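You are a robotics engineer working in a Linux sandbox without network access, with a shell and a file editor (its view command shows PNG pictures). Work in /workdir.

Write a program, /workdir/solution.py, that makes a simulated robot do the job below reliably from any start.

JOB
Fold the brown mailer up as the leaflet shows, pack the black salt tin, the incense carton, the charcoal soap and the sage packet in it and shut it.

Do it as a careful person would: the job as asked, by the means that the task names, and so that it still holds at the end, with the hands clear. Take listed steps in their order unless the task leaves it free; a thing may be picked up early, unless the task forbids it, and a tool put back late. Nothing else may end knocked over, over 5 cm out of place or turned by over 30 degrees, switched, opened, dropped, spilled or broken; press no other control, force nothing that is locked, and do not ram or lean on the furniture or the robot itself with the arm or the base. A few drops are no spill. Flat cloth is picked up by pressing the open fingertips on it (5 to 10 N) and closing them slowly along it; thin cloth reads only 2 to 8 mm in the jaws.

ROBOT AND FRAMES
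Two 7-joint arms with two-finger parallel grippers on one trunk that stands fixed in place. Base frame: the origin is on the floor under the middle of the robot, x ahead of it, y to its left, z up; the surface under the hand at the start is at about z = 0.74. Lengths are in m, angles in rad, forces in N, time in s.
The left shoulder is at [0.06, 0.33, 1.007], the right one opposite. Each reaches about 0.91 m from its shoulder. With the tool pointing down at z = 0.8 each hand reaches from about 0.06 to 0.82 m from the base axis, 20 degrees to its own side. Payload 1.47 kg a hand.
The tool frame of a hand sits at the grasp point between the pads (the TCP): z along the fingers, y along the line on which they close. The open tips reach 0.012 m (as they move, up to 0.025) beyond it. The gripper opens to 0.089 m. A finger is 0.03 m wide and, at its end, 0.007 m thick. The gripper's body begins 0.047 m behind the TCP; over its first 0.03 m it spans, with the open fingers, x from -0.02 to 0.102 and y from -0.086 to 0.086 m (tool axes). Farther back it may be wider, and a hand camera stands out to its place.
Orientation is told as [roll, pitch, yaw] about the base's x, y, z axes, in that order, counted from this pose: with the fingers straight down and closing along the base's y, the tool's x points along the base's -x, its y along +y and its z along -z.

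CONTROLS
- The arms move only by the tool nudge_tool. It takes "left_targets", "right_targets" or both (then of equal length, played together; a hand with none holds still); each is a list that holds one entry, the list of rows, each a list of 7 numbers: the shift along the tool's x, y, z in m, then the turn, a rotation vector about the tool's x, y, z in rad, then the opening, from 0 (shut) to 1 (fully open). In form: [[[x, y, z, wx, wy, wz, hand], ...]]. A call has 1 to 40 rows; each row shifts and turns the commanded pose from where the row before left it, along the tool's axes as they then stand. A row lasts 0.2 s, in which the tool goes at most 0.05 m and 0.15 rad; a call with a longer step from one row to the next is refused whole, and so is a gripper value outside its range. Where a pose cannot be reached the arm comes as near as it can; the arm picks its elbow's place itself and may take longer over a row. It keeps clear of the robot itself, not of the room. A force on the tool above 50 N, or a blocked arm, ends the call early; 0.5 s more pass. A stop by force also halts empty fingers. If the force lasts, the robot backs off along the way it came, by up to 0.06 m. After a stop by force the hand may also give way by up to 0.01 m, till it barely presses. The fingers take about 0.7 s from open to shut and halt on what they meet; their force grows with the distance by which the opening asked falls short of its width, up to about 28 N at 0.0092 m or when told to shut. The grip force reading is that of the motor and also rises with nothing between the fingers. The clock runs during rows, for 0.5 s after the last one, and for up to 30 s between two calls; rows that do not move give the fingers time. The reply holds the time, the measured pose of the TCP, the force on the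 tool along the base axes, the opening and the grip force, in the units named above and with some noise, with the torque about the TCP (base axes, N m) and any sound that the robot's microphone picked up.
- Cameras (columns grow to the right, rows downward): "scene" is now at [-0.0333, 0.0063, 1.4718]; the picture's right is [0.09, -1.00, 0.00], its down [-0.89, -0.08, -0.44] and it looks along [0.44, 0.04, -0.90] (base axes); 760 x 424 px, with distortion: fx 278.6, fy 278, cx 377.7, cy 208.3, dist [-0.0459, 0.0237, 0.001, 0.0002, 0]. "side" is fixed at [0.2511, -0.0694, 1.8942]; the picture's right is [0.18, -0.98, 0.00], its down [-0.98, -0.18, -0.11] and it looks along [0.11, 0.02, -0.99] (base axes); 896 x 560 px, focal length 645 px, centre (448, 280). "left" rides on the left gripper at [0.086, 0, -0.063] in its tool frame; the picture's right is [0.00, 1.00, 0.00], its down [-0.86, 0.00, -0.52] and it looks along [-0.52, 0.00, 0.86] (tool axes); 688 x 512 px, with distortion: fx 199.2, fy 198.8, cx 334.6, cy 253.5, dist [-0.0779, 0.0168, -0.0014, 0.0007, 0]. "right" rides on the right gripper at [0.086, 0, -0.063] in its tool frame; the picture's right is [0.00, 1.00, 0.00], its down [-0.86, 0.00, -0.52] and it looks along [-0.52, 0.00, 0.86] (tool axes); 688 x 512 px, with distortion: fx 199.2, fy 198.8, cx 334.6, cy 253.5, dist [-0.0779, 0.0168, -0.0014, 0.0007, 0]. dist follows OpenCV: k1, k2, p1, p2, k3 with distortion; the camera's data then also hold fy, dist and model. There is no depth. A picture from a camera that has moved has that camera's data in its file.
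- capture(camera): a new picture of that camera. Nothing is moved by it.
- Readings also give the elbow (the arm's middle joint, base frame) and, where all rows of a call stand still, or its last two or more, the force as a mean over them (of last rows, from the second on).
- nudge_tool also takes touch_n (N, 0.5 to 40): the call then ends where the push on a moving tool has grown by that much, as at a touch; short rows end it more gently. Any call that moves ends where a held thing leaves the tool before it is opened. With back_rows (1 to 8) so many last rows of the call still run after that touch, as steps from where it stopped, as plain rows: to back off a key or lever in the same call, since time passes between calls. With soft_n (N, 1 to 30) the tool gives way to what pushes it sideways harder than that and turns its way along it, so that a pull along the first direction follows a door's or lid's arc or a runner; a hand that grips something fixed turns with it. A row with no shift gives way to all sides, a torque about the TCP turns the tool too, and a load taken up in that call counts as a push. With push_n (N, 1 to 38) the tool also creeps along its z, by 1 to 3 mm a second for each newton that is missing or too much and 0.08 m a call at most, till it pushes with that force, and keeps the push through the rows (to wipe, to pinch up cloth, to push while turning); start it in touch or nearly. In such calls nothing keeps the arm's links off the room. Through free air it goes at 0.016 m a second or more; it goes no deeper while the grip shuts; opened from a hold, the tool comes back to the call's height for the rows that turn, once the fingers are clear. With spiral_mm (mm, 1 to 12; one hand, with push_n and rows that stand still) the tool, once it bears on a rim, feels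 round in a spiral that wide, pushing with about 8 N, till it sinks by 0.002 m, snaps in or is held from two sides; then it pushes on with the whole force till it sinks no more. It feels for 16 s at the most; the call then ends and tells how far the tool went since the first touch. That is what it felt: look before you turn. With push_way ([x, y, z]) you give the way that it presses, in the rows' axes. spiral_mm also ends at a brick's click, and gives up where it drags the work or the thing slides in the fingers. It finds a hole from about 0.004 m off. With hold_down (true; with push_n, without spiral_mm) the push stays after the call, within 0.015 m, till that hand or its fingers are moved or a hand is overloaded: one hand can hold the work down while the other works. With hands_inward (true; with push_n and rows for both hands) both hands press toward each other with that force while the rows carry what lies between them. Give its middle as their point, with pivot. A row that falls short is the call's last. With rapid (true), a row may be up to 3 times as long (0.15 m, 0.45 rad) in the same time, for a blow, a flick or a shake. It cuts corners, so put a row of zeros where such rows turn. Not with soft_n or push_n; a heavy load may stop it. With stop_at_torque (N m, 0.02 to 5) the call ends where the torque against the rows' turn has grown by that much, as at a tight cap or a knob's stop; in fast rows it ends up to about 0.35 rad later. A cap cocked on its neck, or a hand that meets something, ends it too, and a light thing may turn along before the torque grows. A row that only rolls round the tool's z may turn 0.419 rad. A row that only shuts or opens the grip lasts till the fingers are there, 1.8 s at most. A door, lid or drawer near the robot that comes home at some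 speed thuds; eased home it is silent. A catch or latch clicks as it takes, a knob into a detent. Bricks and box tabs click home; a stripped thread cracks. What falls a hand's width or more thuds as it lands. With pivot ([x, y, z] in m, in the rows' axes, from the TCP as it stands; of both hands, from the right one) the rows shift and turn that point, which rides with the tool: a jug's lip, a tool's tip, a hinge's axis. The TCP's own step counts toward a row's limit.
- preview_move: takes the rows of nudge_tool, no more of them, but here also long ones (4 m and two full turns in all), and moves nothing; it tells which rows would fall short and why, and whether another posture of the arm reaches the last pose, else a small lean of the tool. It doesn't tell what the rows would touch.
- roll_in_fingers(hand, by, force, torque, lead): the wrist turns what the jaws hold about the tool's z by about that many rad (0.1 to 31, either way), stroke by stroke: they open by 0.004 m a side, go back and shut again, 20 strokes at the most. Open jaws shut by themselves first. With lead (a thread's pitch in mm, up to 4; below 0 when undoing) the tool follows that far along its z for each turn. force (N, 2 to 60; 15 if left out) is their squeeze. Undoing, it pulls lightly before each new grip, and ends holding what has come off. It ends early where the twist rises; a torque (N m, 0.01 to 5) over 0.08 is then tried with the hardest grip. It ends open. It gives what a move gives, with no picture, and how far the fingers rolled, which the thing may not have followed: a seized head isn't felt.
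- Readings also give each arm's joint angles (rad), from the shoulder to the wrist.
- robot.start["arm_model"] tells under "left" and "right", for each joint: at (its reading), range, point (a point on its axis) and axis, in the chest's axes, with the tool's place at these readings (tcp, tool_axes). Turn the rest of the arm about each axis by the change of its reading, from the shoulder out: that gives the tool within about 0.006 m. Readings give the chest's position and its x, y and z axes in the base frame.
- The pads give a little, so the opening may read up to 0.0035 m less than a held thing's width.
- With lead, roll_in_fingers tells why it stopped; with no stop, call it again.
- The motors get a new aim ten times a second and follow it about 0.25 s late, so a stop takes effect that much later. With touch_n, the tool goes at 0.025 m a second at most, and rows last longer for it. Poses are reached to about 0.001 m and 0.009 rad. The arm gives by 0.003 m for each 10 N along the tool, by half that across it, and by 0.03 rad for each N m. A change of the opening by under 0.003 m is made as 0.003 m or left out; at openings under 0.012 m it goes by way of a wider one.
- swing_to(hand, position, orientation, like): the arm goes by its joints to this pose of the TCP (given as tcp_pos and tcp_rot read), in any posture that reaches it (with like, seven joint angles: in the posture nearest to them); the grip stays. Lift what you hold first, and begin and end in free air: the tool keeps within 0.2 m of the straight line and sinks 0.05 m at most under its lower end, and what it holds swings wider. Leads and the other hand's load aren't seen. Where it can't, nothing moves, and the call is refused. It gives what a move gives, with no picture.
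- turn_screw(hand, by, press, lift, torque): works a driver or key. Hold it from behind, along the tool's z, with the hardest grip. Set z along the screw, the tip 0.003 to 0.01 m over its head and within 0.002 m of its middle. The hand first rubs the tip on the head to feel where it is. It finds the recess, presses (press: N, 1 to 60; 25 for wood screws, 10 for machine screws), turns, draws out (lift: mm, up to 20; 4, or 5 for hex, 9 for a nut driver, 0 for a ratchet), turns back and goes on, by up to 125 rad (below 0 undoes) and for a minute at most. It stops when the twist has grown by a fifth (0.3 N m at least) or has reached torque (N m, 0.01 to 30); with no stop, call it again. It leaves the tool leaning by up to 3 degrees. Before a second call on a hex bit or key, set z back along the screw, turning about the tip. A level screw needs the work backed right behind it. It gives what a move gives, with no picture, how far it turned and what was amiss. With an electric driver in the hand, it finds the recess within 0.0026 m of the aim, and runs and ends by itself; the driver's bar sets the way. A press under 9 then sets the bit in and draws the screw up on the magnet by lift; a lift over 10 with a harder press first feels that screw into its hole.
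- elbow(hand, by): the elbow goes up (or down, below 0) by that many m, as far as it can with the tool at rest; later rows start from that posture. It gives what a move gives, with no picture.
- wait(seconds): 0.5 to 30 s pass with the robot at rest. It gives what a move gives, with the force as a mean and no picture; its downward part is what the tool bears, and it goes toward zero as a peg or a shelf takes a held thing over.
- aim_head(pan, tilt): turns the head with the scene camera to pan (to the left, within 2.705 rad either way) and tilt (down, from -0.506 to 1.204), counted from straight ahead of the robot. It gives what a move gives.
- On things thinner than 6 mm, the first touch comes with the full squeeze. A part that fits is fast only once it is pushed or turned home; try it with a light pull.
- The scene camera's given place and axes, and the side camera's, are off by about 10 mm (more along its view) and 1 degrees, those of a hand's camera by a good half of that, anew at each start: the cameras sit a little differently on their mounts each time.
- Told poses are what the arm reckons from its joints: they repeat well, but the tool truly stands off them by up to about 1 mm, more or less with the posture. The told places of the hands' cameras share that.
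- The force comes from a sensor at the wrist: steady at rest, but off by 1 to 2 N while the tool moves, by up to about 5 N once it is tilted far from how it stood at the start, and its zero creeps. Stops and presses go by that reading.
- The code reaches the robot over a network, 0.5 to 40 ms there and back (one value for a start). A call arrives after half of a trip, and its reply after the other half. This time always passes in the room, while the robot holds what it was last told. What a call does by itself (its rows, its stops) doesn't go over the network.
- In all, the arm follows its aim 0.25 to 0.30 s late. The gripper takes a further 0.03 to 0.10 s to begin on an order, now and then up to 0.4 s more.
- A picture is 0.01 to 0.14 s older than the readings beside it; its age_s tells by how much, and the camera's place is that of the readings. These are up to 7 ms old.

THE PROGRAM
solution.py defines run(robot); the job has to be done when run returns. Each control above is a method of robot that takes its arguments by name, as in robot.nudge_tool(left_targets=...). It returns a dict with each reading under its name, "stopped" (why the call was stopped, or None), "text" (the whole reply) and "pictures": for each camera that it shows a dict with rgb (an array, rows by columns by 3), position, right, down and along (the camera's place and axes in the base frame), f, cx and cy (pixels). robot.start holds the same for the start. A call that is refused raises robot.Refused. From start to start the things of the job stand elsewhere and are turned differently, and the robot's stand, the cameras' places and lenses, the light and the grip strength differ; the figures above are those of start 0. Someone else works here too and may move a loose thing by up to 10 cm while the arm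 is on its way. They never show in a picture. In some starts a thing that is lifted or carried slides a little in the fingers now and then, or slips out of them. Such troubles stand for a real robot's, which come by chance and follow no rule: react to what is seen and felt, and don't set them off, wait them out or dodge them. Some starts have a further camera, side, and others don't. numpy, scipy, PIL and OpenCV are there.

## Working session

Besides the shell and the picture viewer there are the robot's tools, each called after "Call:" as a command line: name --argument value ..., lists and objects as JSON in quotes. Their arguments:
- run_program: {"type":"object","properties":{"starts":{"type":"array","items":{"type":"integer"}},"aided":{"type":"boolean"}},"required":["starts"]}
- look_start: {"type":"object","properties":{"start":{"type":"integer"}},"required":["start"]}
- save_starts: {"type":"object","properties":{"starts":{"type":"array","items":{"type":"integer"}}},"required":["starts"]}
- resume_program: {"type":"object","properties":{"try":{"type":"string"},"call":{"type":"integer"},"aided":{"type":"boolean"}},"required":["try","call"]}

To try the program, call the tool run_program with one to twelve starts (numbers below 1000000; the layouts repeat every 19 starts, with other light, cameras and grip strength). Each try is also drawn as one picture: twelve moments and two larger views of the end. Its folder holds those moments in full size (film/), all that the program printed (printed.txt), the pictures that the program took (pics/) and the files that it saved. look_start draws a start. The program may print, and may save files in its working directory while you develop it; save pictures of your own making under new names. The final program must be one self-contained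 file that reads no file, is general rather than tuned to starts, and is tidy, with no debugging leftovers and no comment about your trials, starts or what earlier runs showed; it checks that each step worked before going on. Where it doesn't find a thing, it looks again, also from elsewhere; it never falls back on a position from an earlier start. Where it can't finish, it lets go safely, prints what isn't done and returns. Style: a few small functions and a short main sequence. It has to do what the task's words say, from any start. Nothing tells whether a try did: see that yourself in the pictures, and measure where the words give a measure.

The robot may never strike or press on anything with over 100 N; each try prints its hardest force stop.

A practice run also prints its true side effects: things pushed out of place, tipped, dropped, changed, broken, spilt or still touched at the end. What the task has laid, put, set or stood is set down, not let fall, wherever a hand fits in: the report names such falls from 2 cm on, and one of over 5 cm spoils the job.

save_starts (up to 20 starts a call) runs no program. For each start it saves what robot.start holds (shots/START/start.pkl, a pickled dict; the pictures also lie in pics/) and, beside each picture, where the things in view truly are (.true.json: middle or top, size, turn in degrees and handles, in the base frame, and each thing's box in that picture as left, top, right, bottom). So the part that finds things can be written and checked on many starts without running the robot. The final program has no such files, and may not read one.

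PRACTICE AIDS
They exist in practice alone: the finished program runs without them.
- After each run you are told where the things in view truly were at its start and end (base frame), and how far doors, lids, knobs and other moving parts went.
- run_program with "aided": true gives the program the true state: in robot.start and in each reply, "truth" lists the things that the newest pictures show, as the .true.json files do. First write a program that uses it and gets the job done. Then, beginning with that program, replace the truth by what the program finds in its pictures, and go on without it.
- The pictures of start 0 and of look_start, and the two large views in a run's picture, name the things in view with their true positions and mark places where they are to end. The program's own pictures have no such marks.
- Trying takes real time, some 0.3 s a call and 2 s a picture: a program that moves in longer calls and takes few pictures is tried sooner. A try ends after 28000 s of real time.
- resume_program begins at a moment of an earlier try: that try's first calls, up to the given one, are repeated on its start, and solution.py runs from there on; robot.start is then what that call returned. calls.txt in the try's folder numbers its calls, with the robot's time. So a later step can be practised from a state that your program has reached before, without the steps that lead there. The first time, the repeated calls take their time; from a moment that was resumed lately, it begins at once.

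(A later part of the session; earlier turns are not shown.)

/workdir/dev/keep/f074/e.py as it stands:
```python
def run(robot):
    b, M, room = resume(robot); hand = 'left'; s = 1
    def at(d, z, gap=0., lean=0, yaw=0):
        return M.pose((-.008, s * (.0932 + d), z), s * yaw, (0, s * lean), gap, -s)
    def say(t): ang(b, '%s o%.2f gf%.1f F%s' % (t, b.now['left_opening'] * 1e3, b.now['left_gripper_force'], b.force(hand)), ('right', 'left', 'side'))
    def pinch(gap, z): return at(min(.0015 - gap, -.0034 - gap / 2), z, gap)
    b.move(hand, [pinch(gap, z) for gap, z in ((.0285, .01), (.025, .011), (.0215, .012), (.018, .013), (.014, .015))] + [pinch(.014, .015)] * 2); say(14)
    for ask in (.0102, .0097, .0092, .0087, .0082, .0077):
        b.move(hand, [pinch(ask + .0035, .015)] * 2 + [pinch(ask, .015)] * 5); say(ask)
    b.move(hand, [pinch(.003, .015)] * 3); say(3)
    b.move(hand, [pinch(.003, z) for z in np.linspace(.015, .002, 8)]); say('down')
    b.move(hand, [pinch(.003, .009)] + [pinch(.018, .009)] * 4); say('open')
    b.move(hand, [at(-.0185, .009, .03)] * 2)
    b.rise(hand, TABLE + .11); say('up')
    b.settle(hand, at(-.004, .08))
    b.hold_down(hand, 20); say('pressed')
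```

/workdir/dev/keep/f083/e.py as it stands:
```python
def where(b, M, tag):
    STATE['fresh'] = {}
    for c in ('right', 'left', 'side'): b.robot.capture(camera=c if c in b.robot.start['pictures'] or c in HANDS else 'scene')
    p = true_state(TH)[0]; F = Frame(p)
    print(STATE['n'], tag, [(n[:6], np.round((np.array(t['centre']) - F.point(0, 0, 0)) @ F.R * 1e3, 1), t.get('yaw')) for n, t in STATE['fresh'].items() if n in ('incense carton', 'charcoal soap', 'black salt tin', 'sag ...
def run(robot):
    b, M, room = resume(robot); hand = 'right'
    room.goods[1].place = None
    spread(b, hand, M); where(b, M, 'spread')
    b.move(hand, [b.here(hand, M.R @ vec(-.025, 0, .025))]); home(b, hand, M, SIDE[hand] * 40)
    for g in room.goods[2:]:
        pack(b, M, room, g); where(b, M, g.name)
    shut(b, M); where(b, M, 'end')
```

```bash
cd /workdir && ls dev/f && wc -l dev/f/*.py && cat dev/f/core.py dev/f/frame.py
```

```text
cheat.py
core.py
e.py
fold.py
frame.py
hook.py
mailer.py
main.py
pack.py
room.py
see.py
shut.py
state.py
    1 dev/f/cheat.py
  222 dev/f/core.py
   37 dev/f/e.py
  230 dev/f/fold.py
   43 dev/f/frame.py
  117 dev/f/hook.py
  113 dev/f/mailer.py
   41 dev/f/main.py
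  174 dev/f/pack.py
  189 dev/f/room.py
  196 dev/f/see.py
  101 dev/f/shut.py
    1 dev/f/state.py
 1465 total
import re
from contextlib import suppress
from functools import cached_property, partial
from itertools import permutations

import cv2
import numpy as np
from scipy.optimize import least_squares
from scipy.spatial import cKDTree
from scipy.spatial.transform import Rotation

HANDS = ('left', 'right')
SIDE = {'left': 1, 'right': -1}
OTHER = {'left': 'right', 'right': 'left'}
OUT = {'left': -90, 'right': 90}    # yaw at which a hand's camera is on its outer side
DOWN = np.diag([-1., 1., -1.])      # tool axes with the fingers straight down
FULL = 0.0888                       # widest opening


class Stuck(Exception):
    """A step did not work."""


def vec(*v):
    return np.array(v, float)


def rot(axis, deg):
    return Rotation.from_euler(axis, deg, degrees=True).as_matrix()


def rotvec(R):
    return Rotation.from_matrix(R).as_rotvec()


def turned(v):
    return Rotation.from_rotvec(v).as_matrix()


def reach(gap):
    """How far the fingertips stand beyond the TCP at this opening."""
    return np.sqrt(.055 ** 2 - (gap / 2 - .0089) ** 2) - .0299


class Arm:
    """Kinematics of one arm, from the robot's own model."""

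    def __init__(self, model, chest):
        self.at, self.range = np.array(model['at']), np.array(model['range'])
        self.points = np.array(model['point']) + chest
        self.axes = np.array(model['axis']) / np.linalg.norm(model['axis'], axis=1)[:, None]
        self.tcp = np.array(model['tcp']) + chest
        self.R = Rotation.from_matrix(np.array(model['tool_axes']).T).as_matrix()
        self.out = vec(0, np.sign(self.points[0][1]), 0)
        self.wide = .33     # how far out to its side the elbow may go

    def forward(self, q):
        R, t, points, axes = np.eye(3), np.zeros(3), [], []
        for point, axis, Q in zip(self.points, self.axes, turned(self.axes * (q - self.at)[:, None])):
            points.append(R @ point + t)
            axes.append(R @ axis)
            t, R = t + R @ (point - Q @ point), R @ Q
        p, points, axes = R @ self.tcp + t, np.array(points), np.array(axes)
        return p, R @ self.R, np.vstack([np.cross(axes, p - points).T, axes.T]), points

    def bearing(self, point):
        return np.arctan2(point[1] - self.points[0][1], point[0] - self.points[0][0])

    def swept(self, start, end):
        """By how many degrees the hand turns if it goes from one spot to another with its wrist still."""
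        return np.degrees(self.bearing(end) - self.bearing(start))

    def elbow(self, q):
        return self.forward(q)[3][3] @ self.out

    def follow(self, q, p, R, wide=np.inf, upright=False):
        """The joint angles next to q for a pose, with the elbow upright or at most so far out; and the error left."""
        for _ in range(60):
            a, B, J, points = self.forward(q)
            over = max(0, points[3] @ self.out - wide)
            err = np.r_[p - a, .3 * rotvec(R @ B.T), -q[2] if upright else -over]
            if np.abs(err).max() < 1e-4:
                break
            elbow = np.eye(7)[2] if upright else np.cross(J[3:].T, points[3] - points) @ self.out * (np.arange(7) < 3) * (over > 0)
            J = np.vstack([J[:3], .3 * J[3:], elbow])
            step = J.T @ np.linalg.solve(J @ J.T + 2e-4 * np.eye(7), err)
            q = q + step * min(1, .4 / np.abs(step).max())
        return q, np.abs(err).max()

    def chain(self, q, poses, wide=np.inf):
        for p, R, _ in poses:
            q = self.follow(q, p, R, wide)[0]
            yield q

    def solve(self, p, R):
        """Joint angles for a pose, with the elbow up and not too far out; and how badly they do."""
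        q = vec(self.bearing(p - R[:, 2] * .2) * self.axes[0][2], 0, 0, 2.2, 0, 1, 0)
        q[6] = rotvec(self.forward(q)[1].T @ R)[2] * np.sign(self.axes[6] @ self.R[:, 2])
        q, error = self.follow(self.follow(q, p, R, upright=True)[0], p, R, self.wide)
        q[[4, 6]] = (q[[4, 6]] + np.pi) % (2 * np.pi) - np.pi
        margin = np.minimum(q - self.range[:, 0], self.range[:, 1] - q)
        return q, error + .1 * np.maximum(0, .2 - margin).sum()


class Hands:
    """Both hands, moved by absolute poses (position, axes, opening) in the base frame."""

    def __init__(self, robot):
        self.robot, self.now = robot, robot.start
        chest = np.array(robot.start['chest position'])
        self.arm = {h: Arm(robot.start['arm_model'][h], chest) for h in HANDS}
        self.aim = {h: self.pose(h) for h in HANDS}
        self.gap = {h: self.now[h + '_opening'] for h in HANDS}
        self.mount = {h: np.zeros(6) for h in HANDS}
        self.clicks, self.carrying = 0, None

    def view(self, hand):
        return View(self.robot.capture(camera=hand)['pictures'][hand], self.mount[hand])

    def pose(self, hand):
        R = Rotation.from_euler('xyz', self.now[hand + '_tcp_rot']).as_matrix() @ DOWN
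        return np.array(self.now[hand + '_tcp_pos']), R

    def force(self, hand):
        return np.array(self.now[hand + '_force'])

    def holds(self, hand):
        return self.now[hand + '_gripper_force'] > 1.5 and self.now[hand + '_opening'] > self.gap[hand] + .0005

    def steps(self, ways, step, turn):
        """Cut the hands' ways into steps short enough for a row, keeping the hands in time with each other."""
        last = [(*self.aim[h], self.gap[h]) for h in ways]
        for poses in zip(*ways.values()):
            legs = [(p, R, gap, q - p, rotvec(R.T @ Q), g - gap) for (p, R, gap), (q, Q, g) in zip(last, poses)]
            n = int(np.ceil(max(max(np.linalg.norm(leg[3]) / step, np.linalg.norm(leg[4]) / turn, .5) for leg in legs) - 1e-6))
            for t in np.arange(1, n + 1) / n:
                yield [(p + shift * t, R @ turned(spin * t), gap + wider * t) for p, R, gap, shift, spin, wider in legs]
            last = poses

    def note(self, reply, hands):
        """Take in the reply to a move; True if the jaws only lost touch with something that they did not carry."""
        self.now, stop = reply, reply['stopped'] or ''
        self.clicks += str(reply.get('heard')).count('click')
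        if stop:
            self.aim.update({h: self.pose(h) for h in hands})
        if 'limit' in stop or 'blocked' in stop:
            raise Stuck(f'an arm met something ({stop})')
        return 'held thing' in stop and not self.carrying

    def go(self, ways, step=.04, turn=.13, **options):
        """Lead one or both hands through lists of poses; True if the move was stopped early."""
        steps = list(self.steps(ways, step, turn))
        while steps:
            rows = {h: [] for h in ways}
            for poses in steps[:40]:
                for hand, (q, Q, gap) in zip(ways, poses):
                    p, R = self.aim[hand]
                    rows[hand].append(np.r_[R.T @ (q - p), rotvec(R.T @ Q), np.clip(gap / FULL, 0, 1)].tolist())
                    self.aim[hand], self.gap[hand] = (q, Q), gap
            if self.note(self.robot.nudge_tool(**{h + '_targets': [rows[h]] for h in ways}, **options), ways):
                row = re.search(r'in row (\d+)', self.now['text'])
                rest = steps[int(row[1]) - 1 if row else 0:] or steps[-1:]
                return self.go(dict(zip(ways, zip(*rest))), step, turn, **options)
            if 'push_n' in options:
                self.aim.update({h: self.pose(h) for h in ways})
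            if self.now['stopped']:
                return True
            steps = steps[40:]
        return False

    def move(self, hand, way, **options):
        return self.go({hand: way}, **options)

    def here(self, hand, shift=(0, 0, 0), gap=None):
        p, R = self.aim[hand]
        return p + shift, R, self.gap[hand] if gap is None else gap

    def travel(self, hand, way, **options):
        """A move through free air; by short swings where rows would let the elbow stray toward the wall."""
        arm, poses = self.arm[hand], [step[0] for step in self.steps({hand: way}, .04, .13)]
        joints = np.array(self.now[hand + '_joint angles'])
        wide = max(arm.wide, arm.elbow(joints) - .012)
        if max(map(arm.elbow, arm.chain(joints, poses))) > wide + .015:
            for pose, like in zip(poses, arm.chain(joints, poses, wide)):
                self.swing(hand, (*pose[:2], self.gap[hand]), like)
            way = way[-1:]
        return self.move(hand, way, **options)

    def swing(self, hand, pose, like=None):
        """Go by the joints to a pose in free air, in the elbow-up posture unless another is given; then set the grip."""
        p, R = self.aim[hand] = pose[:2]
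        like = self.arm[hand].solve(p, R)[0] if like is None else like
        if self.note(self.robot.swing_to(hand=hand, position=p.tolist(), like=like.tolist(),
                                         orientation=Rotation.from_matrix(R @ DOWN).as_euler('xyz').tolist()), [hand]):
            self.swing(hand, pose, like)
        elif abs(pose[2] - self.gap[hand]) > .003:
            self.move(hand, [pose])

    def touch(self, hand, shift, force=3, step=.04):
        return self.move(hand, [self.here(hand, shift)], touch_n=force, step=step)

    def settle(self, hand, pose):
        """Go to a pose in free air and take up any difference between the robot's aim and ours."""
        self.move(hand, [pose])
        self.aim[hand] = self.pose(hand)
        self.move(hand, [pose])

    def rise(self, hand, to):
        """Straight up till the TCP is at this height."""
        for _ in range(3):
            lack = to - self.pose(hand)[0][2]
            if lack > .005:
                self.travel(hand, [self.here(hand, (0, 0, lack))])
                self.aim[hand] = self.pose(hand)

    def hold_down(self, hand, force=20):
        """Press on what lies just under the fingertips, without pushing it aside, and keep pressing."""
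        self.touch(hand, (0, 0, -.03))
        down = dict(push_way=(self.aim[hand][1].T @ vec(0, 0, -1)).tolist(), hold_down=True)
        for share in (.5, 1, 1):
            ease = self.force(hand) * vec(1, 1, 0) * (2 if share == 1 and self.force(hand)[2] < .7 * force else 1) * .0005
            self.move(hand, [self.here(hand, ease)] * 5, push_n=force * share, **down)


class Frame:
    """Axes u, v, z at a place (x, y, yaw) on the table."""

    def __init__(self, place):
        self.place = np.array(place, float)

    @property
    def R(self):
        return rot('z', self.place[2])

    def point(self, u, v, z):
        return vec(*self.place[:2], TABLE) + self.R @ vec(u, v, z)

    def spot(self, at):
        return vec(*self.point(*at, 0)[:2], self.place[2])

    def pose(self, at, yaw=0, lean=(0, 0), gap=0., finger=0):
        """The pose that puts a fingertip (-1, 1, or 0 for between them) at a point; the wrist leans toward u, v."""
        R = self.R @ turned(np.radians([-lean[1], lean[0], 0])) @ rot('z', yaw) @ DOWN
        return self.point(*at) - R @ vec(0, finger * gap / 2, reach(gap)), R, gap

    def tip(self, pose, gap, finger=0):
        return self.R.T @ (pose[0] + pose[1] @ vec(0, finger * gap / 2, reach(gap)) - self.point(0, 0, 0))


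class Crease:
    """A level crease of the mailer, worked by the outer finger of a hand that closes across it."""

    def __init__(self, frame, at, out, yaw):
        self.frame, self.at, self.out, self.yaw = frame, vec(*at), vec(*out), yaw
        self.finger = np.sign(rot('z', yaw)[:2, 1] @ self.out)

    def place(self, d, z, lean=3, gap=FULL):
        return self.frame.pose((*(self.at + self.out * d), z), self.yaw, self.out * lean, gap, self.finger)

    def arc(self, r, deg, lean=3, gap=FULL, z=0.):
        return self.place(r * np.cos(np.radians(deg)), z + r * np.sin(np.radians(deg)), lean, gap)

    def tip(self, pose, gap=FULL):
        p = self.frame.tip(pose, gap, self.finger)
        return (p[:2] - self.at) @ self.out, p[2]
```

```bash
cd /workdir && cat dev/f/fold.py dev/f/e.py
```

```text
def hold(b, hand, M, u, v, lean=(0, 0), gap=0., over=.05, yaw=None):
    """Hold the mailer down on the table at a flat spot."""
    def at(z):
        return M.pose((u, v, z), OUT[hand] if yaw is None else yaw, lean, gap)

    b.move(hand, [at(over)])
    b.settle(hand, at(.025))
    b.move(hand, [at(.012)])
    b.hold_down(hand, 35)
    M.look()


def pry_once(b, hand, c, length, top, push, gap=.04):
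    """Press a pad on the edge of a flat flap and lift it by friction; True if it held."""
    lean = np.degrees(.0042 / gap)
    b.move(hand, [c.place(length + .01, .04, lean, gap)])
    b.settle(hand, c.place(length + .01, .008, lean, gap))
    b.touch(hand, (0, 0, -.02))
    z = c.tip(b.pose(hand), gap)[1]
    out, r, dz = c.frame.R @ np.r_[c.out, 0], length, 0
    for _ in range(8):
        b.move(hand, [c.place(r, z + dz, lean, gap)] * 3, step=.004)
        force, lifted = b.force(hand), c.tip(b.pose(hand), gap)[1] - z
        if abs(push - force @ out) < .15 * push and lifted < .0004:
            break
        r -= np.clip(push - force @ out, -5, 5) * .0007
        dz -= lifted if lifted > .0002 else -.0003 * max(0, force[2] - 1)
    for deg in np.linspace(0, top, int(top / 6) + 1)[1:]:
        b.move(hand, [c.arc(r, deg, lean, gap, z + dz)] * 3, step=.004)
        felt = b.force(hand) @ (out * np.cos(np.radians(deg)) + vec(0, 0, np.sin(np.radians(deg))))
        if felt < .25 * push:
            break
        r -= np.clip(push - felt, -2, 2) * .0007
    b.move(hand, [c.arc(r + .002, deg * .6, lean, gap, z + dz), c.arc(length + .012, deg / 3, lean, gap, z)], step=.005)
    return felt >= .25 * push


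def pry(b, hand, c, length, top, push):
    if not any(pry_once(b, hand, c, length, top, push) for _ in range(4)):
        raise Stuck('a flap would not lift')


def sweep(c, table, first, last, z=.001):
    """Poses along a table of (angle, radius, lean) about a crease."""
    deg, r, lean = np.array(table).T
    return [c.arc(np.interp(t, deg, r), t, np.interp(t, deg, lean), FULL, z) for t in np.linspace(first, last, int(abs(last - first) / 5) + 1)]


def front_wall(b, hand, M):
    """Pry the front wall up and fold it well past upright, as it springs back."""
    b.swing(hand, M.pose((-.11, 0, .09), -90, (0, 0), FULL))
    hold(b, OTHER[hand], M, .018, -.045, (20, 0))
    if M.angles['front'] < 15:
        pry(b, hand, Crease(M, (-.0563, -.03), (-1, 0), -90), .0632, 40, 11.5)
        M.look({'front': 15})
    c = Crease(M, (-.0563, .068), (-1, 0), -90)
    b.move(hand, [c.place(.08, .02, 12)])
    b.settle(hand, c.place(.075, .004, 12))
    table = [(0, .057, 12), (20, .054, 12), (45, .048, 12), (70, .045, 12), (160, .045, 12)]
    b.move(hand, sweep(c, table, 0, 0, .003), step=.005)
    b.move(hand, sweep(c, table, 0, 146, .003) + sweep(c, table, 146, 146, .003) * 15 + sweep(c, table, 146, 65, .003), step=.01)
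    home(b, hand, M)


def back_wall(b, hand, M):
    """Pry the tuck flap up, get a finger under it and raise it with the lid and the back wall as one."""
    other, c = OTHER[hand], Crease(M, (.0563, 0), (1, 0), -90)
    b.rise(other, TABLE + .05)
    if M.angles['back'] < 15:
        hold(b, other, M, .15, -.005, (-15, 0))
        b.move(hand, [M.pose((.27, .13, .08), -90, (0, 0), .04)])
        pry(b, hand, Crease(M, (.229, .025), (1, 0), -90), .056, 32, 11.5)
        M.angles['tuck'] = 9
        b.rise(other, TABLE + .05)
        b.move(other, [M.pose((.09, -.02, .04), 90, (0, 0), .05), M.pose((.02, -.12, .04), 90, (0, -8), .05)])
    else:
        b.move(hand, [M.pose((.24, .26, .08), -90, (0, 0), FULL), M.pose((.26, .12, .03), -90, (6, 0), FULL)], touch_n=10)
    hold(b, other, M, 0, -.19, (0, -8), .05, over=.04)
    b.move(hand, [c.place(.24, .03, 6)])
    b.settle(hand, c.place(.24, .002, 6))
    table = [(0, .2245, 6), (10, .2237, 8), (30, .222, 15), (45, .2205, 22), (60, .216, 24), (80, .203, 15), (110, .199, 5), (180, .199, 5)]
    b.move(hand, sweep(c, table, 0, 0), step=.005)
    b.move(hand, sweep(c, table, 0, 149) + sweep(c, table, 149, 149) * 25 + sweep(c, table, 149, 72), step=.02)
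    home(b, hand, M, over=.28)
    M.angles['lid'] = 3


def back_ear(b, hand, M):
    """Reach in from the side, under the lid's wing, and draw the ear round with the far finger."""
    s = SIDE[hand]
    way = [M.pose((u, s * v, z), OUT[hand], (back, s * out), .025, s) for u, v, z, back, out in (
        (.07, .2, .1, -12, 35), (.086, .175, .045, -12, 35), (.086, .135, .021, -12, 35), (.056, .135, .021, -12, 35), (.04, .13, .02, -12, 32),
        (.028, .118, .019, -10, 20), (.022, .102, .017, -10, 8), (.021, .088, .016, -10, 0), (.023, .077, .016, -10, -3), (.0305, .069, .016, -10, -3))]
    b.move(hand, way[:1])
    b.settle(hand, way[1])
    b.move(hand, way[2:] + way[-1:] * 12 + way[-2:-6:-1], step=.008)
    b.move(hand, [M.pose((.02, s * .15, .03), OUT[hand], (-10, s * 20), .025, s), M.pose((0, s * .18, .1), OUT[hand], (-5, s * 10), .025, s)])
    home(b, hand, M)


def front_ear(b, hand, M):
    """Push the ear round with shut fingers, low down so that the wall isn't tipped over."""
    s = SIDE[hand]

    def at(deg, z=.011):
        r, a = np.interp(deg, (-40, 0), (.05, .04)), np.radians(deg)
        return M.pose((r * np.sin(a) - .063, s * (.0898 + r * np.cos(a)), z), s * 30,
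                      (np.interp(deg, (30, 70), (-8, 0)), s * np.interp(deg, (0, 45), (0, 12))))

    b.swing(hand, at(-40, .18))
    b.settle(hand, at(-40, .07))
    b.move(hand, [at(t) for t in [*range(-40, 121, 8), *[121] * 12, *range(115, 30, -8)]], step=.012)
    home(b, hand, M)


def side_up(b, hand, M):
    """Raise a side wall, with the other hand on the mailer's floor."""
    s, other = SIDE[hand], OTHER[hand]

    def at(d, z):
        return M.pose((-.025, s * (.0932 + d), z), 180, (np.interp(d, (0, .1), (-8, 0)), s * np.interp(d, (.06, .12), (12, 22))))

    home(b, other, M, -s * 40, over=.17)
    b.move(other, [M.pose((-.01, -s * .05, .17))])
    hold(b, other, M, -.003, -s * .03, over=.1, yaw=0)
    b.swing(hand, M.pose((-.02, s * .26, .17), 180, (0, 0), .04))
    if M.angles[hand + ' wall'] < 15:
        pry(b, hand, Crease(M, (-.012, s * .1564), (0, s), 180), .0693, 55, 6)
    b.move(hand, [b.here(hand, (0, 0, .015)), at(.16, .04)])
    b.settle(hand, at(.145, .004))
    way = [at(d, z) for d, z in ((.131, .004), (.122, .013), (.113, .024), (.1, .04), (.08, .06), (.055, .08), (.03, .092), (.005, .098), (-.02, .097))]
    b.move(hand, way + way[-1:] * 10, step=.008, touch_n=12)
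    b.move(hand, [at(d, z) for d, z in ((.005, .098), (.05, .085), (.12, .06), (.13, .16))], step=.01)
    home(b, hand, M)
    home(b, other, M, over=.17)
    M.angles.update({hand + ' rim': 8, hand + ' lining': 17})


def hold_ears(b, hand, M, push=11):
    """Draw the front and back walls upright by the slanted ends of the ears on this side, and keep them so."""
    def at(deg, dz, v=.091):
        a = np.radians(deg)
        return M.pose((0, SIDE[hand] * v, .0665 * np.cos(a) + dz), OUT[hand], (-2, 0), 2 * (.0503 - .0665 * np.sin(a)))

    b.move(hand, [at(18, .1, .07), at(18, .03, .07), at(18, .02)])
    b.settle(hand, at(18, .014))
    if not b.touch(hand, (0, 0, -.025), 3):
        raise Stuck(f'the {hand} ears are not in place')
    dz = b.pose(hand)[0][2] - at(18, 0)[0][2]
    for deg in (18, 18, 22, 26, 30, 34, 38, 41):
        dz -= np.clip(push - b.force(hand)[2], -5, 6) * .0004
        b.move(hand, [at(deg, dz)] * 3)
    b.move(hand, [b.here(hand)] * 6, push_n=14, hold_down=True)
    M.look({'front': 90.5, 'back': 90, 'lid': 0, hand + ' wall': 35})


def by_wall(M, hand, d, z, gap=0., lean=0, yaw=0):
    """The pose with the inner fingertip this far outside a side wall's crease."""
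    s = SIDE[hand]
    return M.pose((-.008, s * (.0932 + d), z), s * yaw, (0, s * lean), gap, -s)


def roll_in(b, hand, M):
    """Roll a side wall's lining over the ears and down into the box."""
    at, b.clicks = partial(by_wall, M, hand), 0
    b.swing(hand, at(.135, .18, yaw=40))
    b.settle(hand, at(.135, .06, yaw=40))
    b.move(hand, [at(.08, .075, yaw=30), at(.04, .081, yaw=15), at(.012, .079)], step=.01)
    # Shut fingers crease the narrow rim; then one finger backs the wall while the other bends the lining down.
    b.move(hand, [at(.003, .079), at(-.004, .078), at(-.011, .073), at(-.017, .063)], step=.002)
    b.move(hand, [at(-.017, .073, gap) for gap in np.linspace(0, .036, 10)], step=.004)
    b.move(hand, [at(-.019, .057, .036, 8, 8), *(at(-.018, .056, gap, 8, 8) for gap in (.031, .026, .021, .021)), at(-.016, .049, .019, 4, 4)], step=.002)
    b.move(hand, [at(-.016, .049, .019, 4, 4), at(-.024, .043, .028), at(-.028, .022, .032), at(-.028, .008, .032)], step=.004)
    b.move(hand, [at(.0015 - gap, .02 - .35 * gap, gap) for gap in np.arange(.0285, .014, -.0035)])


def lock(b, hand, M):
    """Tap the lining outward till its tabs stand over their slots, then press on the wall; they click home."""
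    at = partial(by_wall, M, hand)
    for first in (.0102, .0105, .01, .0108):
        b.move(hand, [at(-.0034 - gap / 2, .015, gap) for ask in np.arange(first, .007, -.0005) for gap in [ask + .0035] * 2 + [ask] * 5])
        b.move(hand, [at(-.0034 - gap / 2, .015, gap) for gap in (.018, .018, .03, .03)])
        b.rise(hand, TABLE + .11)
        b.settle(hand, at(-.004, .08))
        b.hold_down(hand, 20)
        if b.clicks:
            M.angles.update({f'{hand} {part}': 90 for part in ('wall', 'rim', 'lining', 'front ear', 'back ear')}, back=89)
            return
        b.rise(hand, TABLE + .11)
        b.settle(hand, at(-.02, .085, .034))
        b.move(hand, [at(-.02, .015, .034)], step=.01, touch_n=10)
        b.move(hand, [at(-.0034 - gap / 2, .015, gap) for gap in (.026, .02, .014)])
    raise Stuck(f'the {hand} wall did not lock')


def fold(b, hand, M, step, name, rest, least):
    """Repeat a step till a crease is seen to stay folded far enough."""
    M.angles.setdefault(name, 0)
    for _ in range(3):
        step(b, hand, M)
        if M.measure(name, rest) >= least:
            return
    raise Stuck(f'the "{name}" crease does not stay folded')


def fold_up(b, M, place):
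    """Front and back walls up, their ears in, and the side walls rolled over the ears and locked."""
    for hand in HANDS:
        home(b, hand, M)
    fold(b, 'left', M, front_wall, 'front', 77, 65)
    draw_near(b, M, place)
    fold(b, 'left', M, back_wall, 'back', 75, 65)
    for hand in HANDS:
        if hand == 'right':
            home(b, hand, M)
            hold(b, 'left', M, 0, .19, (0, 8), .05, over=.04)
        fold(b, hand, M, back_ear, hand + ' back ear', 82, 68)
        fold(b, hand, M, front_ear, hand + ' front ear', 82, 68)
    home(b, 'left', M)
    for hand in HANDS:
        fold(b, hand, M, side_up, hand + ' wall', 47, 30)
    hold_ears(b, 'right', M)
    for hand in HANDS:
        roll_in(b, hand, M)
        lock(b, hand, M)
        home(b, OTHER[hand], M, over=.17)
        M.look()
    home(b, 'right', M, over=.17)
def draw_up(b, hand, M, degs=(18, 18, 22, 26, 29, 31, 32), push=10):
    def at(deg, dz, v=.091):
        a = np.radians(deg)
        return M.pose((0, SIDE[hand] * v, .0665 * np.cos(a) + dz), OUT[hand], (-2, 0), 2 * (.0503 - .0665 * np.sin(a)))
    b.move(hand, [at(degs[0], .1, .07), at(degs[0], .03, .07), at(degs[0], .02)])
    b.settle(hand, at(degs[0], .014))
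    b.touch(hand, (0, 0, -.025), 3)
    dz = b.pose(hand)[0][2] - at(degs[0], 0)[0][2]; s = ''
    for deg in degs:
        dz -= np.clip(push - b.force(hand)[2], -5, 6) * .0004
        b.move(hand, [at(deg, dz)] * 3)
        s += ' %d:%.0f/%.0f' % (deg, M.tip(b.pose(hand), b.gap[hand])[2] * 1e3, b.force(hand)[2])
    print(s)
def rep(b, M, tag):
    h = 'right'
    ang(b, '%s %s o%.1f g%.0f F%s' % (tag, M.tip(b.pose(h), b.gap[h]) * 1e3, b.now[h + '_opening'] * 1e3, b.now[h + '_gripper_force'], b.force(h)), ('right', 'left', 'side'))
def pinch(b, hand, M, push):
    def at(v, z, gap): return M.pose((0, SIDE[hand] * v, z), 0, (-4, 0), gap)
    b.swing(hand, at(.1, .19, .03))
    b.move(hand, [at(.085, .13, .03), at(.085, .08, .03)])
    b.settle(hand, at(.095, .065, .03)); rep(b, M, 'over')
    r = b.move(hand, [at(.095, .04, .026), at(.094, .03, .02)], step=.005, touch_n=8); rep(b, M, 'down %s' % r)
    b.move(hand, [at(.091, .03, 0)] * 6); rep(b, M, 'shut')
    b.move(hand, [b.here(hand)] * 8, push_n=push, hold_down=True); rep(b, M, 'push')
def run(robot):
    b, M, room = resume(robot)
    draw_up(b, 'left', M); rep(b, M, 'left')
    pinch(b, 'right', M, 14)
    b.rise('left', TABLE + .1); rep(b, M, 'left off')
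    home(b, 'left', M, over=.17); rep(b, M, 'left home')
    b.move('right', [b.here('right')] * 8, push_n=14, hold_down=True); rep(b, M, 'push')
    M.look({'front': 90, 'back': 90, 'lid': 0, 'right wall': 40, 'left wall': 40, 'right front ear': 90, 'right back ear': 90})
    roll_in(b, 'left', M); rep(b, M, 'rolled')
    lock(b, 'left', M); rep(b, M, 'locked')
    b.move('right', [b.here('right', gap=.02)] * 3)
    home(b, 'right', M, over=.17); M.look()
    roll_in(b, 'right', M); lock(b, 'right', M); rep(b, M, 'locked')
```

```bash
cd /workdir && cat dev/f/shut.py dev/f/main.py dev/f/hook.py
```

```text
def hold_wall(b, hand, M):
    def at(z):
        return M.pose((-.03, SIDE[hand] * .09, z), SIDE[hand] * 5, (-8, 0))

    home(b, hand, M, SIDE[hand] * 40)
    b.move(hand, [at(.12)])
    b.settle(hand, at(.08))
    b.hold_down(hand, 35)
    M.look()


def fold_wing(b, hand, M):
    """Push a wing of the upright lid round so far that it springs back to about square."""
    s, last = SIDE[hand], 145

    def at(deg, z=.122):
        a, r = np.radians(deg), np.interp(deg, (0, 60), (.045, .042))
        give = np.interp(deg, (-30, 0, 30, 90, 150), (0, .008, .008, 0, -.007))
        return M.pose((.0563 - give - r * np.sin(a), s * (.082 + r * np.cos(a)), z), OUT[hand], (np.interp(deg, (20, 130), (0, -18)), s * 45))

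    hold_wall(b, OTHER[hand], M)
    b.swing(hand, at(-40, .22))
    b.settle(hand, at(-40))
    b.move(hand, [at(t) for t in np.arange(-40, 45, 8)], step=.012)
    b.move(hand, [at(t) for t in [*np.linspace(45, last, 14), *[last] * 12, *np.linspace(last, 45, 10)]], step=.012, touch_n=16)
    b.move(hand, [at(45), at(45, .2)])
    for hand in HANDS:
        home(b, hand, M)


def tuck_pose(M, lid, tuck, press=.002):
    """The pose that holds the lid and its tuck flap at these angles: on the flap's edge at first, then on its face."""
    def on_flap(down, out):
        a, c = np.radians(lid), np.radians(lid + tuck)
        return vec(.0563 - .1095 * np.sin(a) - down * np.sin(c) + out * np.cos(c), .0647 + .1095 * np.cos(a) + down * np.cos(c) + out * np.sin(c))

    lean = np.interp(lid + tuck, (100, 150), (0, -10))
    if lid + tuck <= 90:
        u, z = on_flap(.056, .0015) + (.0017, -press)
    else:
        u, z = on_flap(.04, .0015 - press) + .0143 * vec(-np.cos(np.radians(lean)), np.sin(np.radians(lean)))
    return M.pose((u, 0, z), 0, (lean, 0), .03)


def back_stop(b, M):
    """Set the left fingertips behind the box, so that it can't be pushed away."""
    def at(u, v, z):
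        return M.pose((u, v, z), 175, (30, 22))

    b.swing('left', at(.09, .22, .15))
    b.move('left', [at(.095, .17, .05)])
    b.settle('left', at(.09, 0, .035))
    b.move('left', [at(.071, 0, .035)], step=.01)
    return [at(.09, 0, .035), at(.095, .17, .05), at(.09, .22, .15)]


def lead_lid(b, M, way):
    """Take the lid and its tuck flap through these pairs of angles, then draw the fingers back."""
    poses = [tuck_pose(M, *angles) for p, q in zip(way, way[1:]) for angles in np.linspace(p, q, 10)]
    b.move('right', poses, step=.008, touch_n=25)
    b.move('right', [b.here('right', M.R @ vec(-.012, 0, .002))], step=.003)


def tuck_in(b, M):
    """Crease the tuck flap and the lid, and lead the flap's tip in behind the front wall."""
    b.swing('right', M.pose((-.03, -.2, .27), -20, (0, 0), .03))
    b.settle('right', tuck_pose(M, 1, 10, -.02))
    b.move('right', [tuck_pose(M, 1, 10, -.005)])
    b.touch('right', (0, 0, -.012), 4)
    way = [(1, 10), (3, 75), (50, 78), (70, 73), (85, 56), (50, 84), (52, 104)]
    for more in (0, 2, 4, 6):
        lead_lid(b, M, way + [(56, 110 + more), (62, 111 + more), (68, 108 + more)])
        M.angles['tuck'] = 100
        if M.measure('lid', 68) > 60:
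            return
        way = [(M.angles['lid'], M.measure('tuck', 90))]
        b.move('right', [M.pose((-.13, 0, .1), 0, (-10, 0), .03), tuck_pose(M, *way[0], -.015)], touch_n=10)
    raise Stuck('the tuck flap does not go in')


def press_lid(b, hand, M):
    """Press the lid home and take both hands away."""
    b.move(hand, [M.pose((-.085, 0, .14), 0, (-10, 0), .03), M.pose((-.03, 0, .14), 0, (0, 0), .03)])
    b.move(hand, [M.pose((-.035, 0, z), 0, (0, 0), .03) for z in (.1, .061)], touch_n=12)
    b.robot.wait(seconds=3)
    home(b, hand, M, SIDE[hand] * 40, over=.17)
    M.angles['tuck'] = 90


def shut(b, M):
    """Wings in, tuck flap in, lid down."""
    for hand in HANDS:
        fold(b, hand, M, fold_wing, hand + ' wing', 89, 78)
    way_out = back_stop(b, M)
    M.look()
    tuck_in(b, M)
    fold(b, 'right', M, press_lid, 'lid', 90, 84)
    b.move('left', way_out)
    home(b, 'left', M)


def get_ready(b):
    """Find the mailer, the room round it and the things; slide the mailer to where it can be folded."""
    views = survey(b)
    M = Mailer(b, calibrate(b, views))
    room = Room(views, M.place)
    for hand in HANDS:
        b.arm[hand].wide = DESK[1] / 2 + SIDE[hand] * room.desk[1] - .155
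    for good in room.goods:
        good.place = room.find(good, views) or room.seek(good, survey(b, .05))
    first, later = work_places(room)
    make_room(b, M, room, first, later)
    M.place = calibrate(b, survey(b))
    return M, room, later


def let_go(b, hand):
    """Set down what the hand carries, open it a little and lift it clear."""
    if b.carrying == hand:
        b.touch(hand, (0, 0, -.1), 4)
        b.carrying = None
    b.move(hand, [b.here(hand, gap=min(FULL, b.now[hand + '_opening'] + .008))] * 3)
    b.touch(hand, (0, 0, .1), 10)


def run(robot):
    b, left_to_do = Hands(robot), ['fold the mailer', *(f'pack the {good.name}' for good in goods()), 'shut the mailer']
    try:
        M, room, place = get_ready(b)
        fold_up(b, M, place)
        left_to_do.pop(0)
        for good in room.goods:
            pack(b, M, room, good)
            left_to_do.pop(0)
        shut(b, M)
    except (Stuck, robot.Refused) as why:
        for hand in HANDS:
            with suppress(Stuck, robot.Refused):
                let_go(b, hand)
        print(f'Stopped: {why}. Not done: {", ".join(left_to_do)}.')

import json, time, pickle, sys
np.set_printoptions(suppress=True, precision=3, linewidth=200)
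_log = open('log.txt', 'w'); _shots = open('shots.pk', 'wb'); _calls = open('calls.pk', 'wb')
def print(*a):
    _log.write(' '.join(str(x) for x in a) + '\n'); _log.flush()
TH, STATE = {}, {'n': 0, 'shots': 0, 'step': ''}
def _who():
    f, out = sys._getframe(2), []
    while f and f.f_code.co_name != 'run':
        if f.f_code.co_name[0] not in '_<' and f.f_code.co_name not in ('go', 'move', 'view', 'look', 'call', 'fold', 'fold_up', 'get_ready', 'measure'): out.append(f.f_code.co_name)
        f = f.f_back
    return '/'.join(out[::-1][-3:])
def _name(n): return {'front wall': 'front', 'back wall': 'back', 'tuck flap': 'tuck'}.get(n, n).replace('outer wall', 'wall').replace('wall top', 'rim').replace('inner wall', 'lining').replace('lid wing', 'wing')
class Loud:
    def __init__(self, robot): self.robot, self.start, self.Refused = robot, robot.start, robot.Refused
    def __getattr__(self, name):
        def call(**k):
            STATE['n'] += 1
            r = getattr(self.robot, name)(**k)
            if name == 'capture':
                p = dict(r['pictures'][k['camera']]); rgb = p.pop('rgb'); T = {t['name']: t for t in r.get('truth') or []}; TH.update(T); STATE.setdefault('fresh', {}).update(T)
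                pickle.dump(dict(tag=_who(), hand=k['camera'], pic=p, png=cv2.imencode('.png', rgb)[1], truth=r.get('truth'), n=STATE['n'], now=STATE.get('now'),
                                 mount=STATE['b'].mount.get(k['camera'], np.zeros(6)).copy()), _shots); _shots.flush(); STATE['shots'] += 1
            elif 'chest axes' in r['text']:
                STATE['now'] = {k: v for k, v in r.items() if k.startswith(('left', 'right', 'time'))}
                pickle.dump(dict(n=STATE['n'], who=_who(), call=name, args=k, **STATE['now']), _calls); _calls.flush()
                for e in r['text'].split('chest axes')[1].split('\n')[1:]:
                    if not e.startswith(('head pan', 'stops so', 'hardest press')) and 'held thing left' not in e * (not STATE['b'].carrying) and 'changed by as much' not in e and not ('touch_n' in k and 'touch' in e and 'touch' in _who()) and 'push_n' not in k or 'click' in e:
                        print('  #%d %s: %s' % (STATE['n'], _who(), e[:150]))
            return r
        return call
_init = Hands.__init__
def _hands(self, robot):
    STATE['b'] = self; _init(self, Loud(robot))
Hands.__init__ = _hands
_go = Hands.go
def _loud_go(self, *a, **k):
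    r = _go(self, *a, **k)
    for h in HANDS:
        if h in a[0] and 'rise' not in _who() and 'settle' not in _who():
            e = 1000 * (self.pose(h)[0] - self.aim[h][0])
            if np.abs(e).max() > 6 and np.abs(self.force(h)).max() < 3: print('  SHORT', STATE['n'], _who(), h, self.pose(h)[0], np.round(e, 1), self.now[h + '_joint angles'])
    return r
Hands.go = _loud_go
def true_state(T):
    A = {_name(n[13:]): t['now'] for n, t in T.items() if 'now' in t}; m = T.get('brown mailer')
    return m and vec(*m['centre'][:2], (m['yaw'] + 270) % 360 - 180), A
def _short(n): return ''.join(w[0] for w in n.split()) if ' ' in n and n.split()[1] != 'wing' else n[0] + 'g' if ' ' in n else n
CHEAT = False; SIDECAM = True
_look = Mailer.look
def _loud_look(self, *a, **k):
    STATE['fresh'] = {}; before = (self.place.copy(), dict(self.angles)); r = _look(self, *a, **k); n = STATE['n']
    if TH and SIDECAM:
        for cam in ('side', 'scene'):
            if cam in self.b.robot.start['pictures'] or cam == 'scene' and 'brown mailer' not in STATE['fresh']:
                self.b.robot.capture(camera=cam); break
    p, A = true_state(STATE['fresh'])
    pickle.dump(dict(look=n, who=_who(), before=before, args=a, place=self.place.copy(), angles=dict(self.angles), true=(p, A), mount={h: m.copy() for h, m in self.b.mount.items()},
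        wide={h: self.b.arm[h].wide for h in HANDS}, room='room' in STATE and (STATE['room'].desk, STATE['room'].stand, [g.place for g in STATE['room'].goods])), _calls); _calls.flush()
    e = None if p is None else (self.place - p + (0, 0, 180)) % (1e9, 1e9, 360) - (0, 0, 180) if 0 else np.r_[(self.place - p)[:2] * 1e3, (self.place[2] - p[2] + 180) % 360 - 180]
    changed = [k for k in sorted(A) if abs(A[k] - SEEN.get(k, 0)) > 2.5]; SEEN.update({k: A[k] for k in changed})
    print(n, _who(), self.place if e is None else 'e' + str(np.round(e, 1)), ' '.join('%s=%.0f/%.0f' % (_short(k), A[k], self.angles.get(k, 0)) for k in changed))
    for g in STATE['room'].goods if 'room' in STATE else []:
        t = STATE['fresh'].get(g.name)
        if t and g.place is not None and t['centre'][2] > .78: print('    held', g.name, np.round((np.array(t['centre']) - (*g.place[:2], .8285)) * 1e3, 1), t.get('tilt'))
    if CHEAT:
        if e is not None and (np.abs(e[:2]).max() > 2.5 or abs(e[2]) > 1.3): self.place = p; print('    cheat')
        self.angles.update({k: v for k, v in A.items() if k in self.angles or abs(v) > 2})
    return r
Mailer.look = _loud_look
_find = Room.find
def _loud_find(self, good, *a, **k):
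    r = _find(self, good, *a, **k); t = TH.get(good.name)
    if t and r is not None:
        print(STATE['n'], 'find', good.name, 'e', np.round(np.r_[(np.array(r[:2]) - t['centre'][:2]) * 1e3, 0 if good.round else (r[2] - t['yaw'] + (0 if 'sage' in good.name else 90)) % 180 - 90], 1))
    else: print(STATE['n'], 'find', good.name, r)
    return r
Room.find = _loud_find
def _noted(name):
    f = globals()[name]
    def _w(*a, **k):
        r = f(*a, **k); b = STATE['b']
        if name == 'calibrate': p = true_state(TH)[0]; print(STATE['n'], 'calibrate', r, p is not None and np.round((r - p) * (1e3, 1e3, 1), 1), [np.round(m * (1e3, 1e3, 1e3, 57, 57, 57), 1) for m in b.mount.values()])
        if name == 'pick': print(STATE['n'], 'pick', a[3].name, a[4], r, b.now[a[4] + '_opening'], b.now[a[4] + '_gripper_force'])
        if name == 'crease_angle': print(STATE['n'], 'crease', a[3], r)
        if name == 'fell_inside': print(STATE['n'], 'inside', a[3].name, r)
        if name == 'slide': print(STATE['n'], 'slide', a[1], a[2][0], a[2][-1])
        if name == 'pry_once' and not r: print(STATE['n'], 'pry slipped')
        if name == 'work_places': print('work', r, 'desk', a[0].desk, 'stand', a[0].stand)
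        return r
    globals()[name] = _w
for _n in ('fell_inside', 'crease_angle', 'calibrate', 'pick', 'slide', 'pry_once', 'work_places'): _noted(_n)
OLD = {}; SEEN = {}
def ang(b, tag='', cams=('side',)):
    STATE['fresh'] = {}
    for c in cams:
        b.robot.capture(camera=c if c in b.robot.start['pictures'] or c in HANDS else 'scene')
    p, A = true_state(STATE['fresh'])
    for w, e in (('back', 1), ('front', -1)):
        for s in HANDS:
            t = STATE['fresh'].get('brown mailer %s %s ear' % (s, w))
            if t and w not in A and abs(t['axis'][2]) > .01:
                a = np.array(t['axis']) * np.sign(t['axis'][2]); A[w] = np.degrees(np.arctan2(a[2], a[0] * e))
    print(STATE['n'], tag, '' if p is None or np.abs((p - OLD.get(0, 0)) / (1, 1, 1000)).max() < .0015 else OLD.update({0: p}) or p, ' '.join('%s=%.1f' % (_short(k), A[k]) for k in sorted(A) if abs(A[k] - OLD.get(k, 0)) > .5)); OLD.update(A)
    return p, A
def resume(robot):
    b = Hands(robot); S = RESUME; STATE['n'] = S['n']
    for h in HANDS: b.mount[h][:] = S['mount'][h]; b.arm[h].wide = S['wide'][h]
    M = Mailer(b, S['place']); M.angles = dict(S['angles']); room = None
    if S.get('room'):
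        room = Room.__new__(Room); room.desk, room.stand = map(np.array, S['room'][:2]); room.front = room.desk[0] - DESK[0] / 2; room.goods = goods(); STATE['room'] = room
        for g, p in zip(room.goods, S['room'][2]): g.place = None if p is None else np.array(p)
    return b, M, room
_rinit = Room.__init__
def _room(self, *a): STATE['room'] = self; _rinit(self, *a)
Room.__init__ = _room
```

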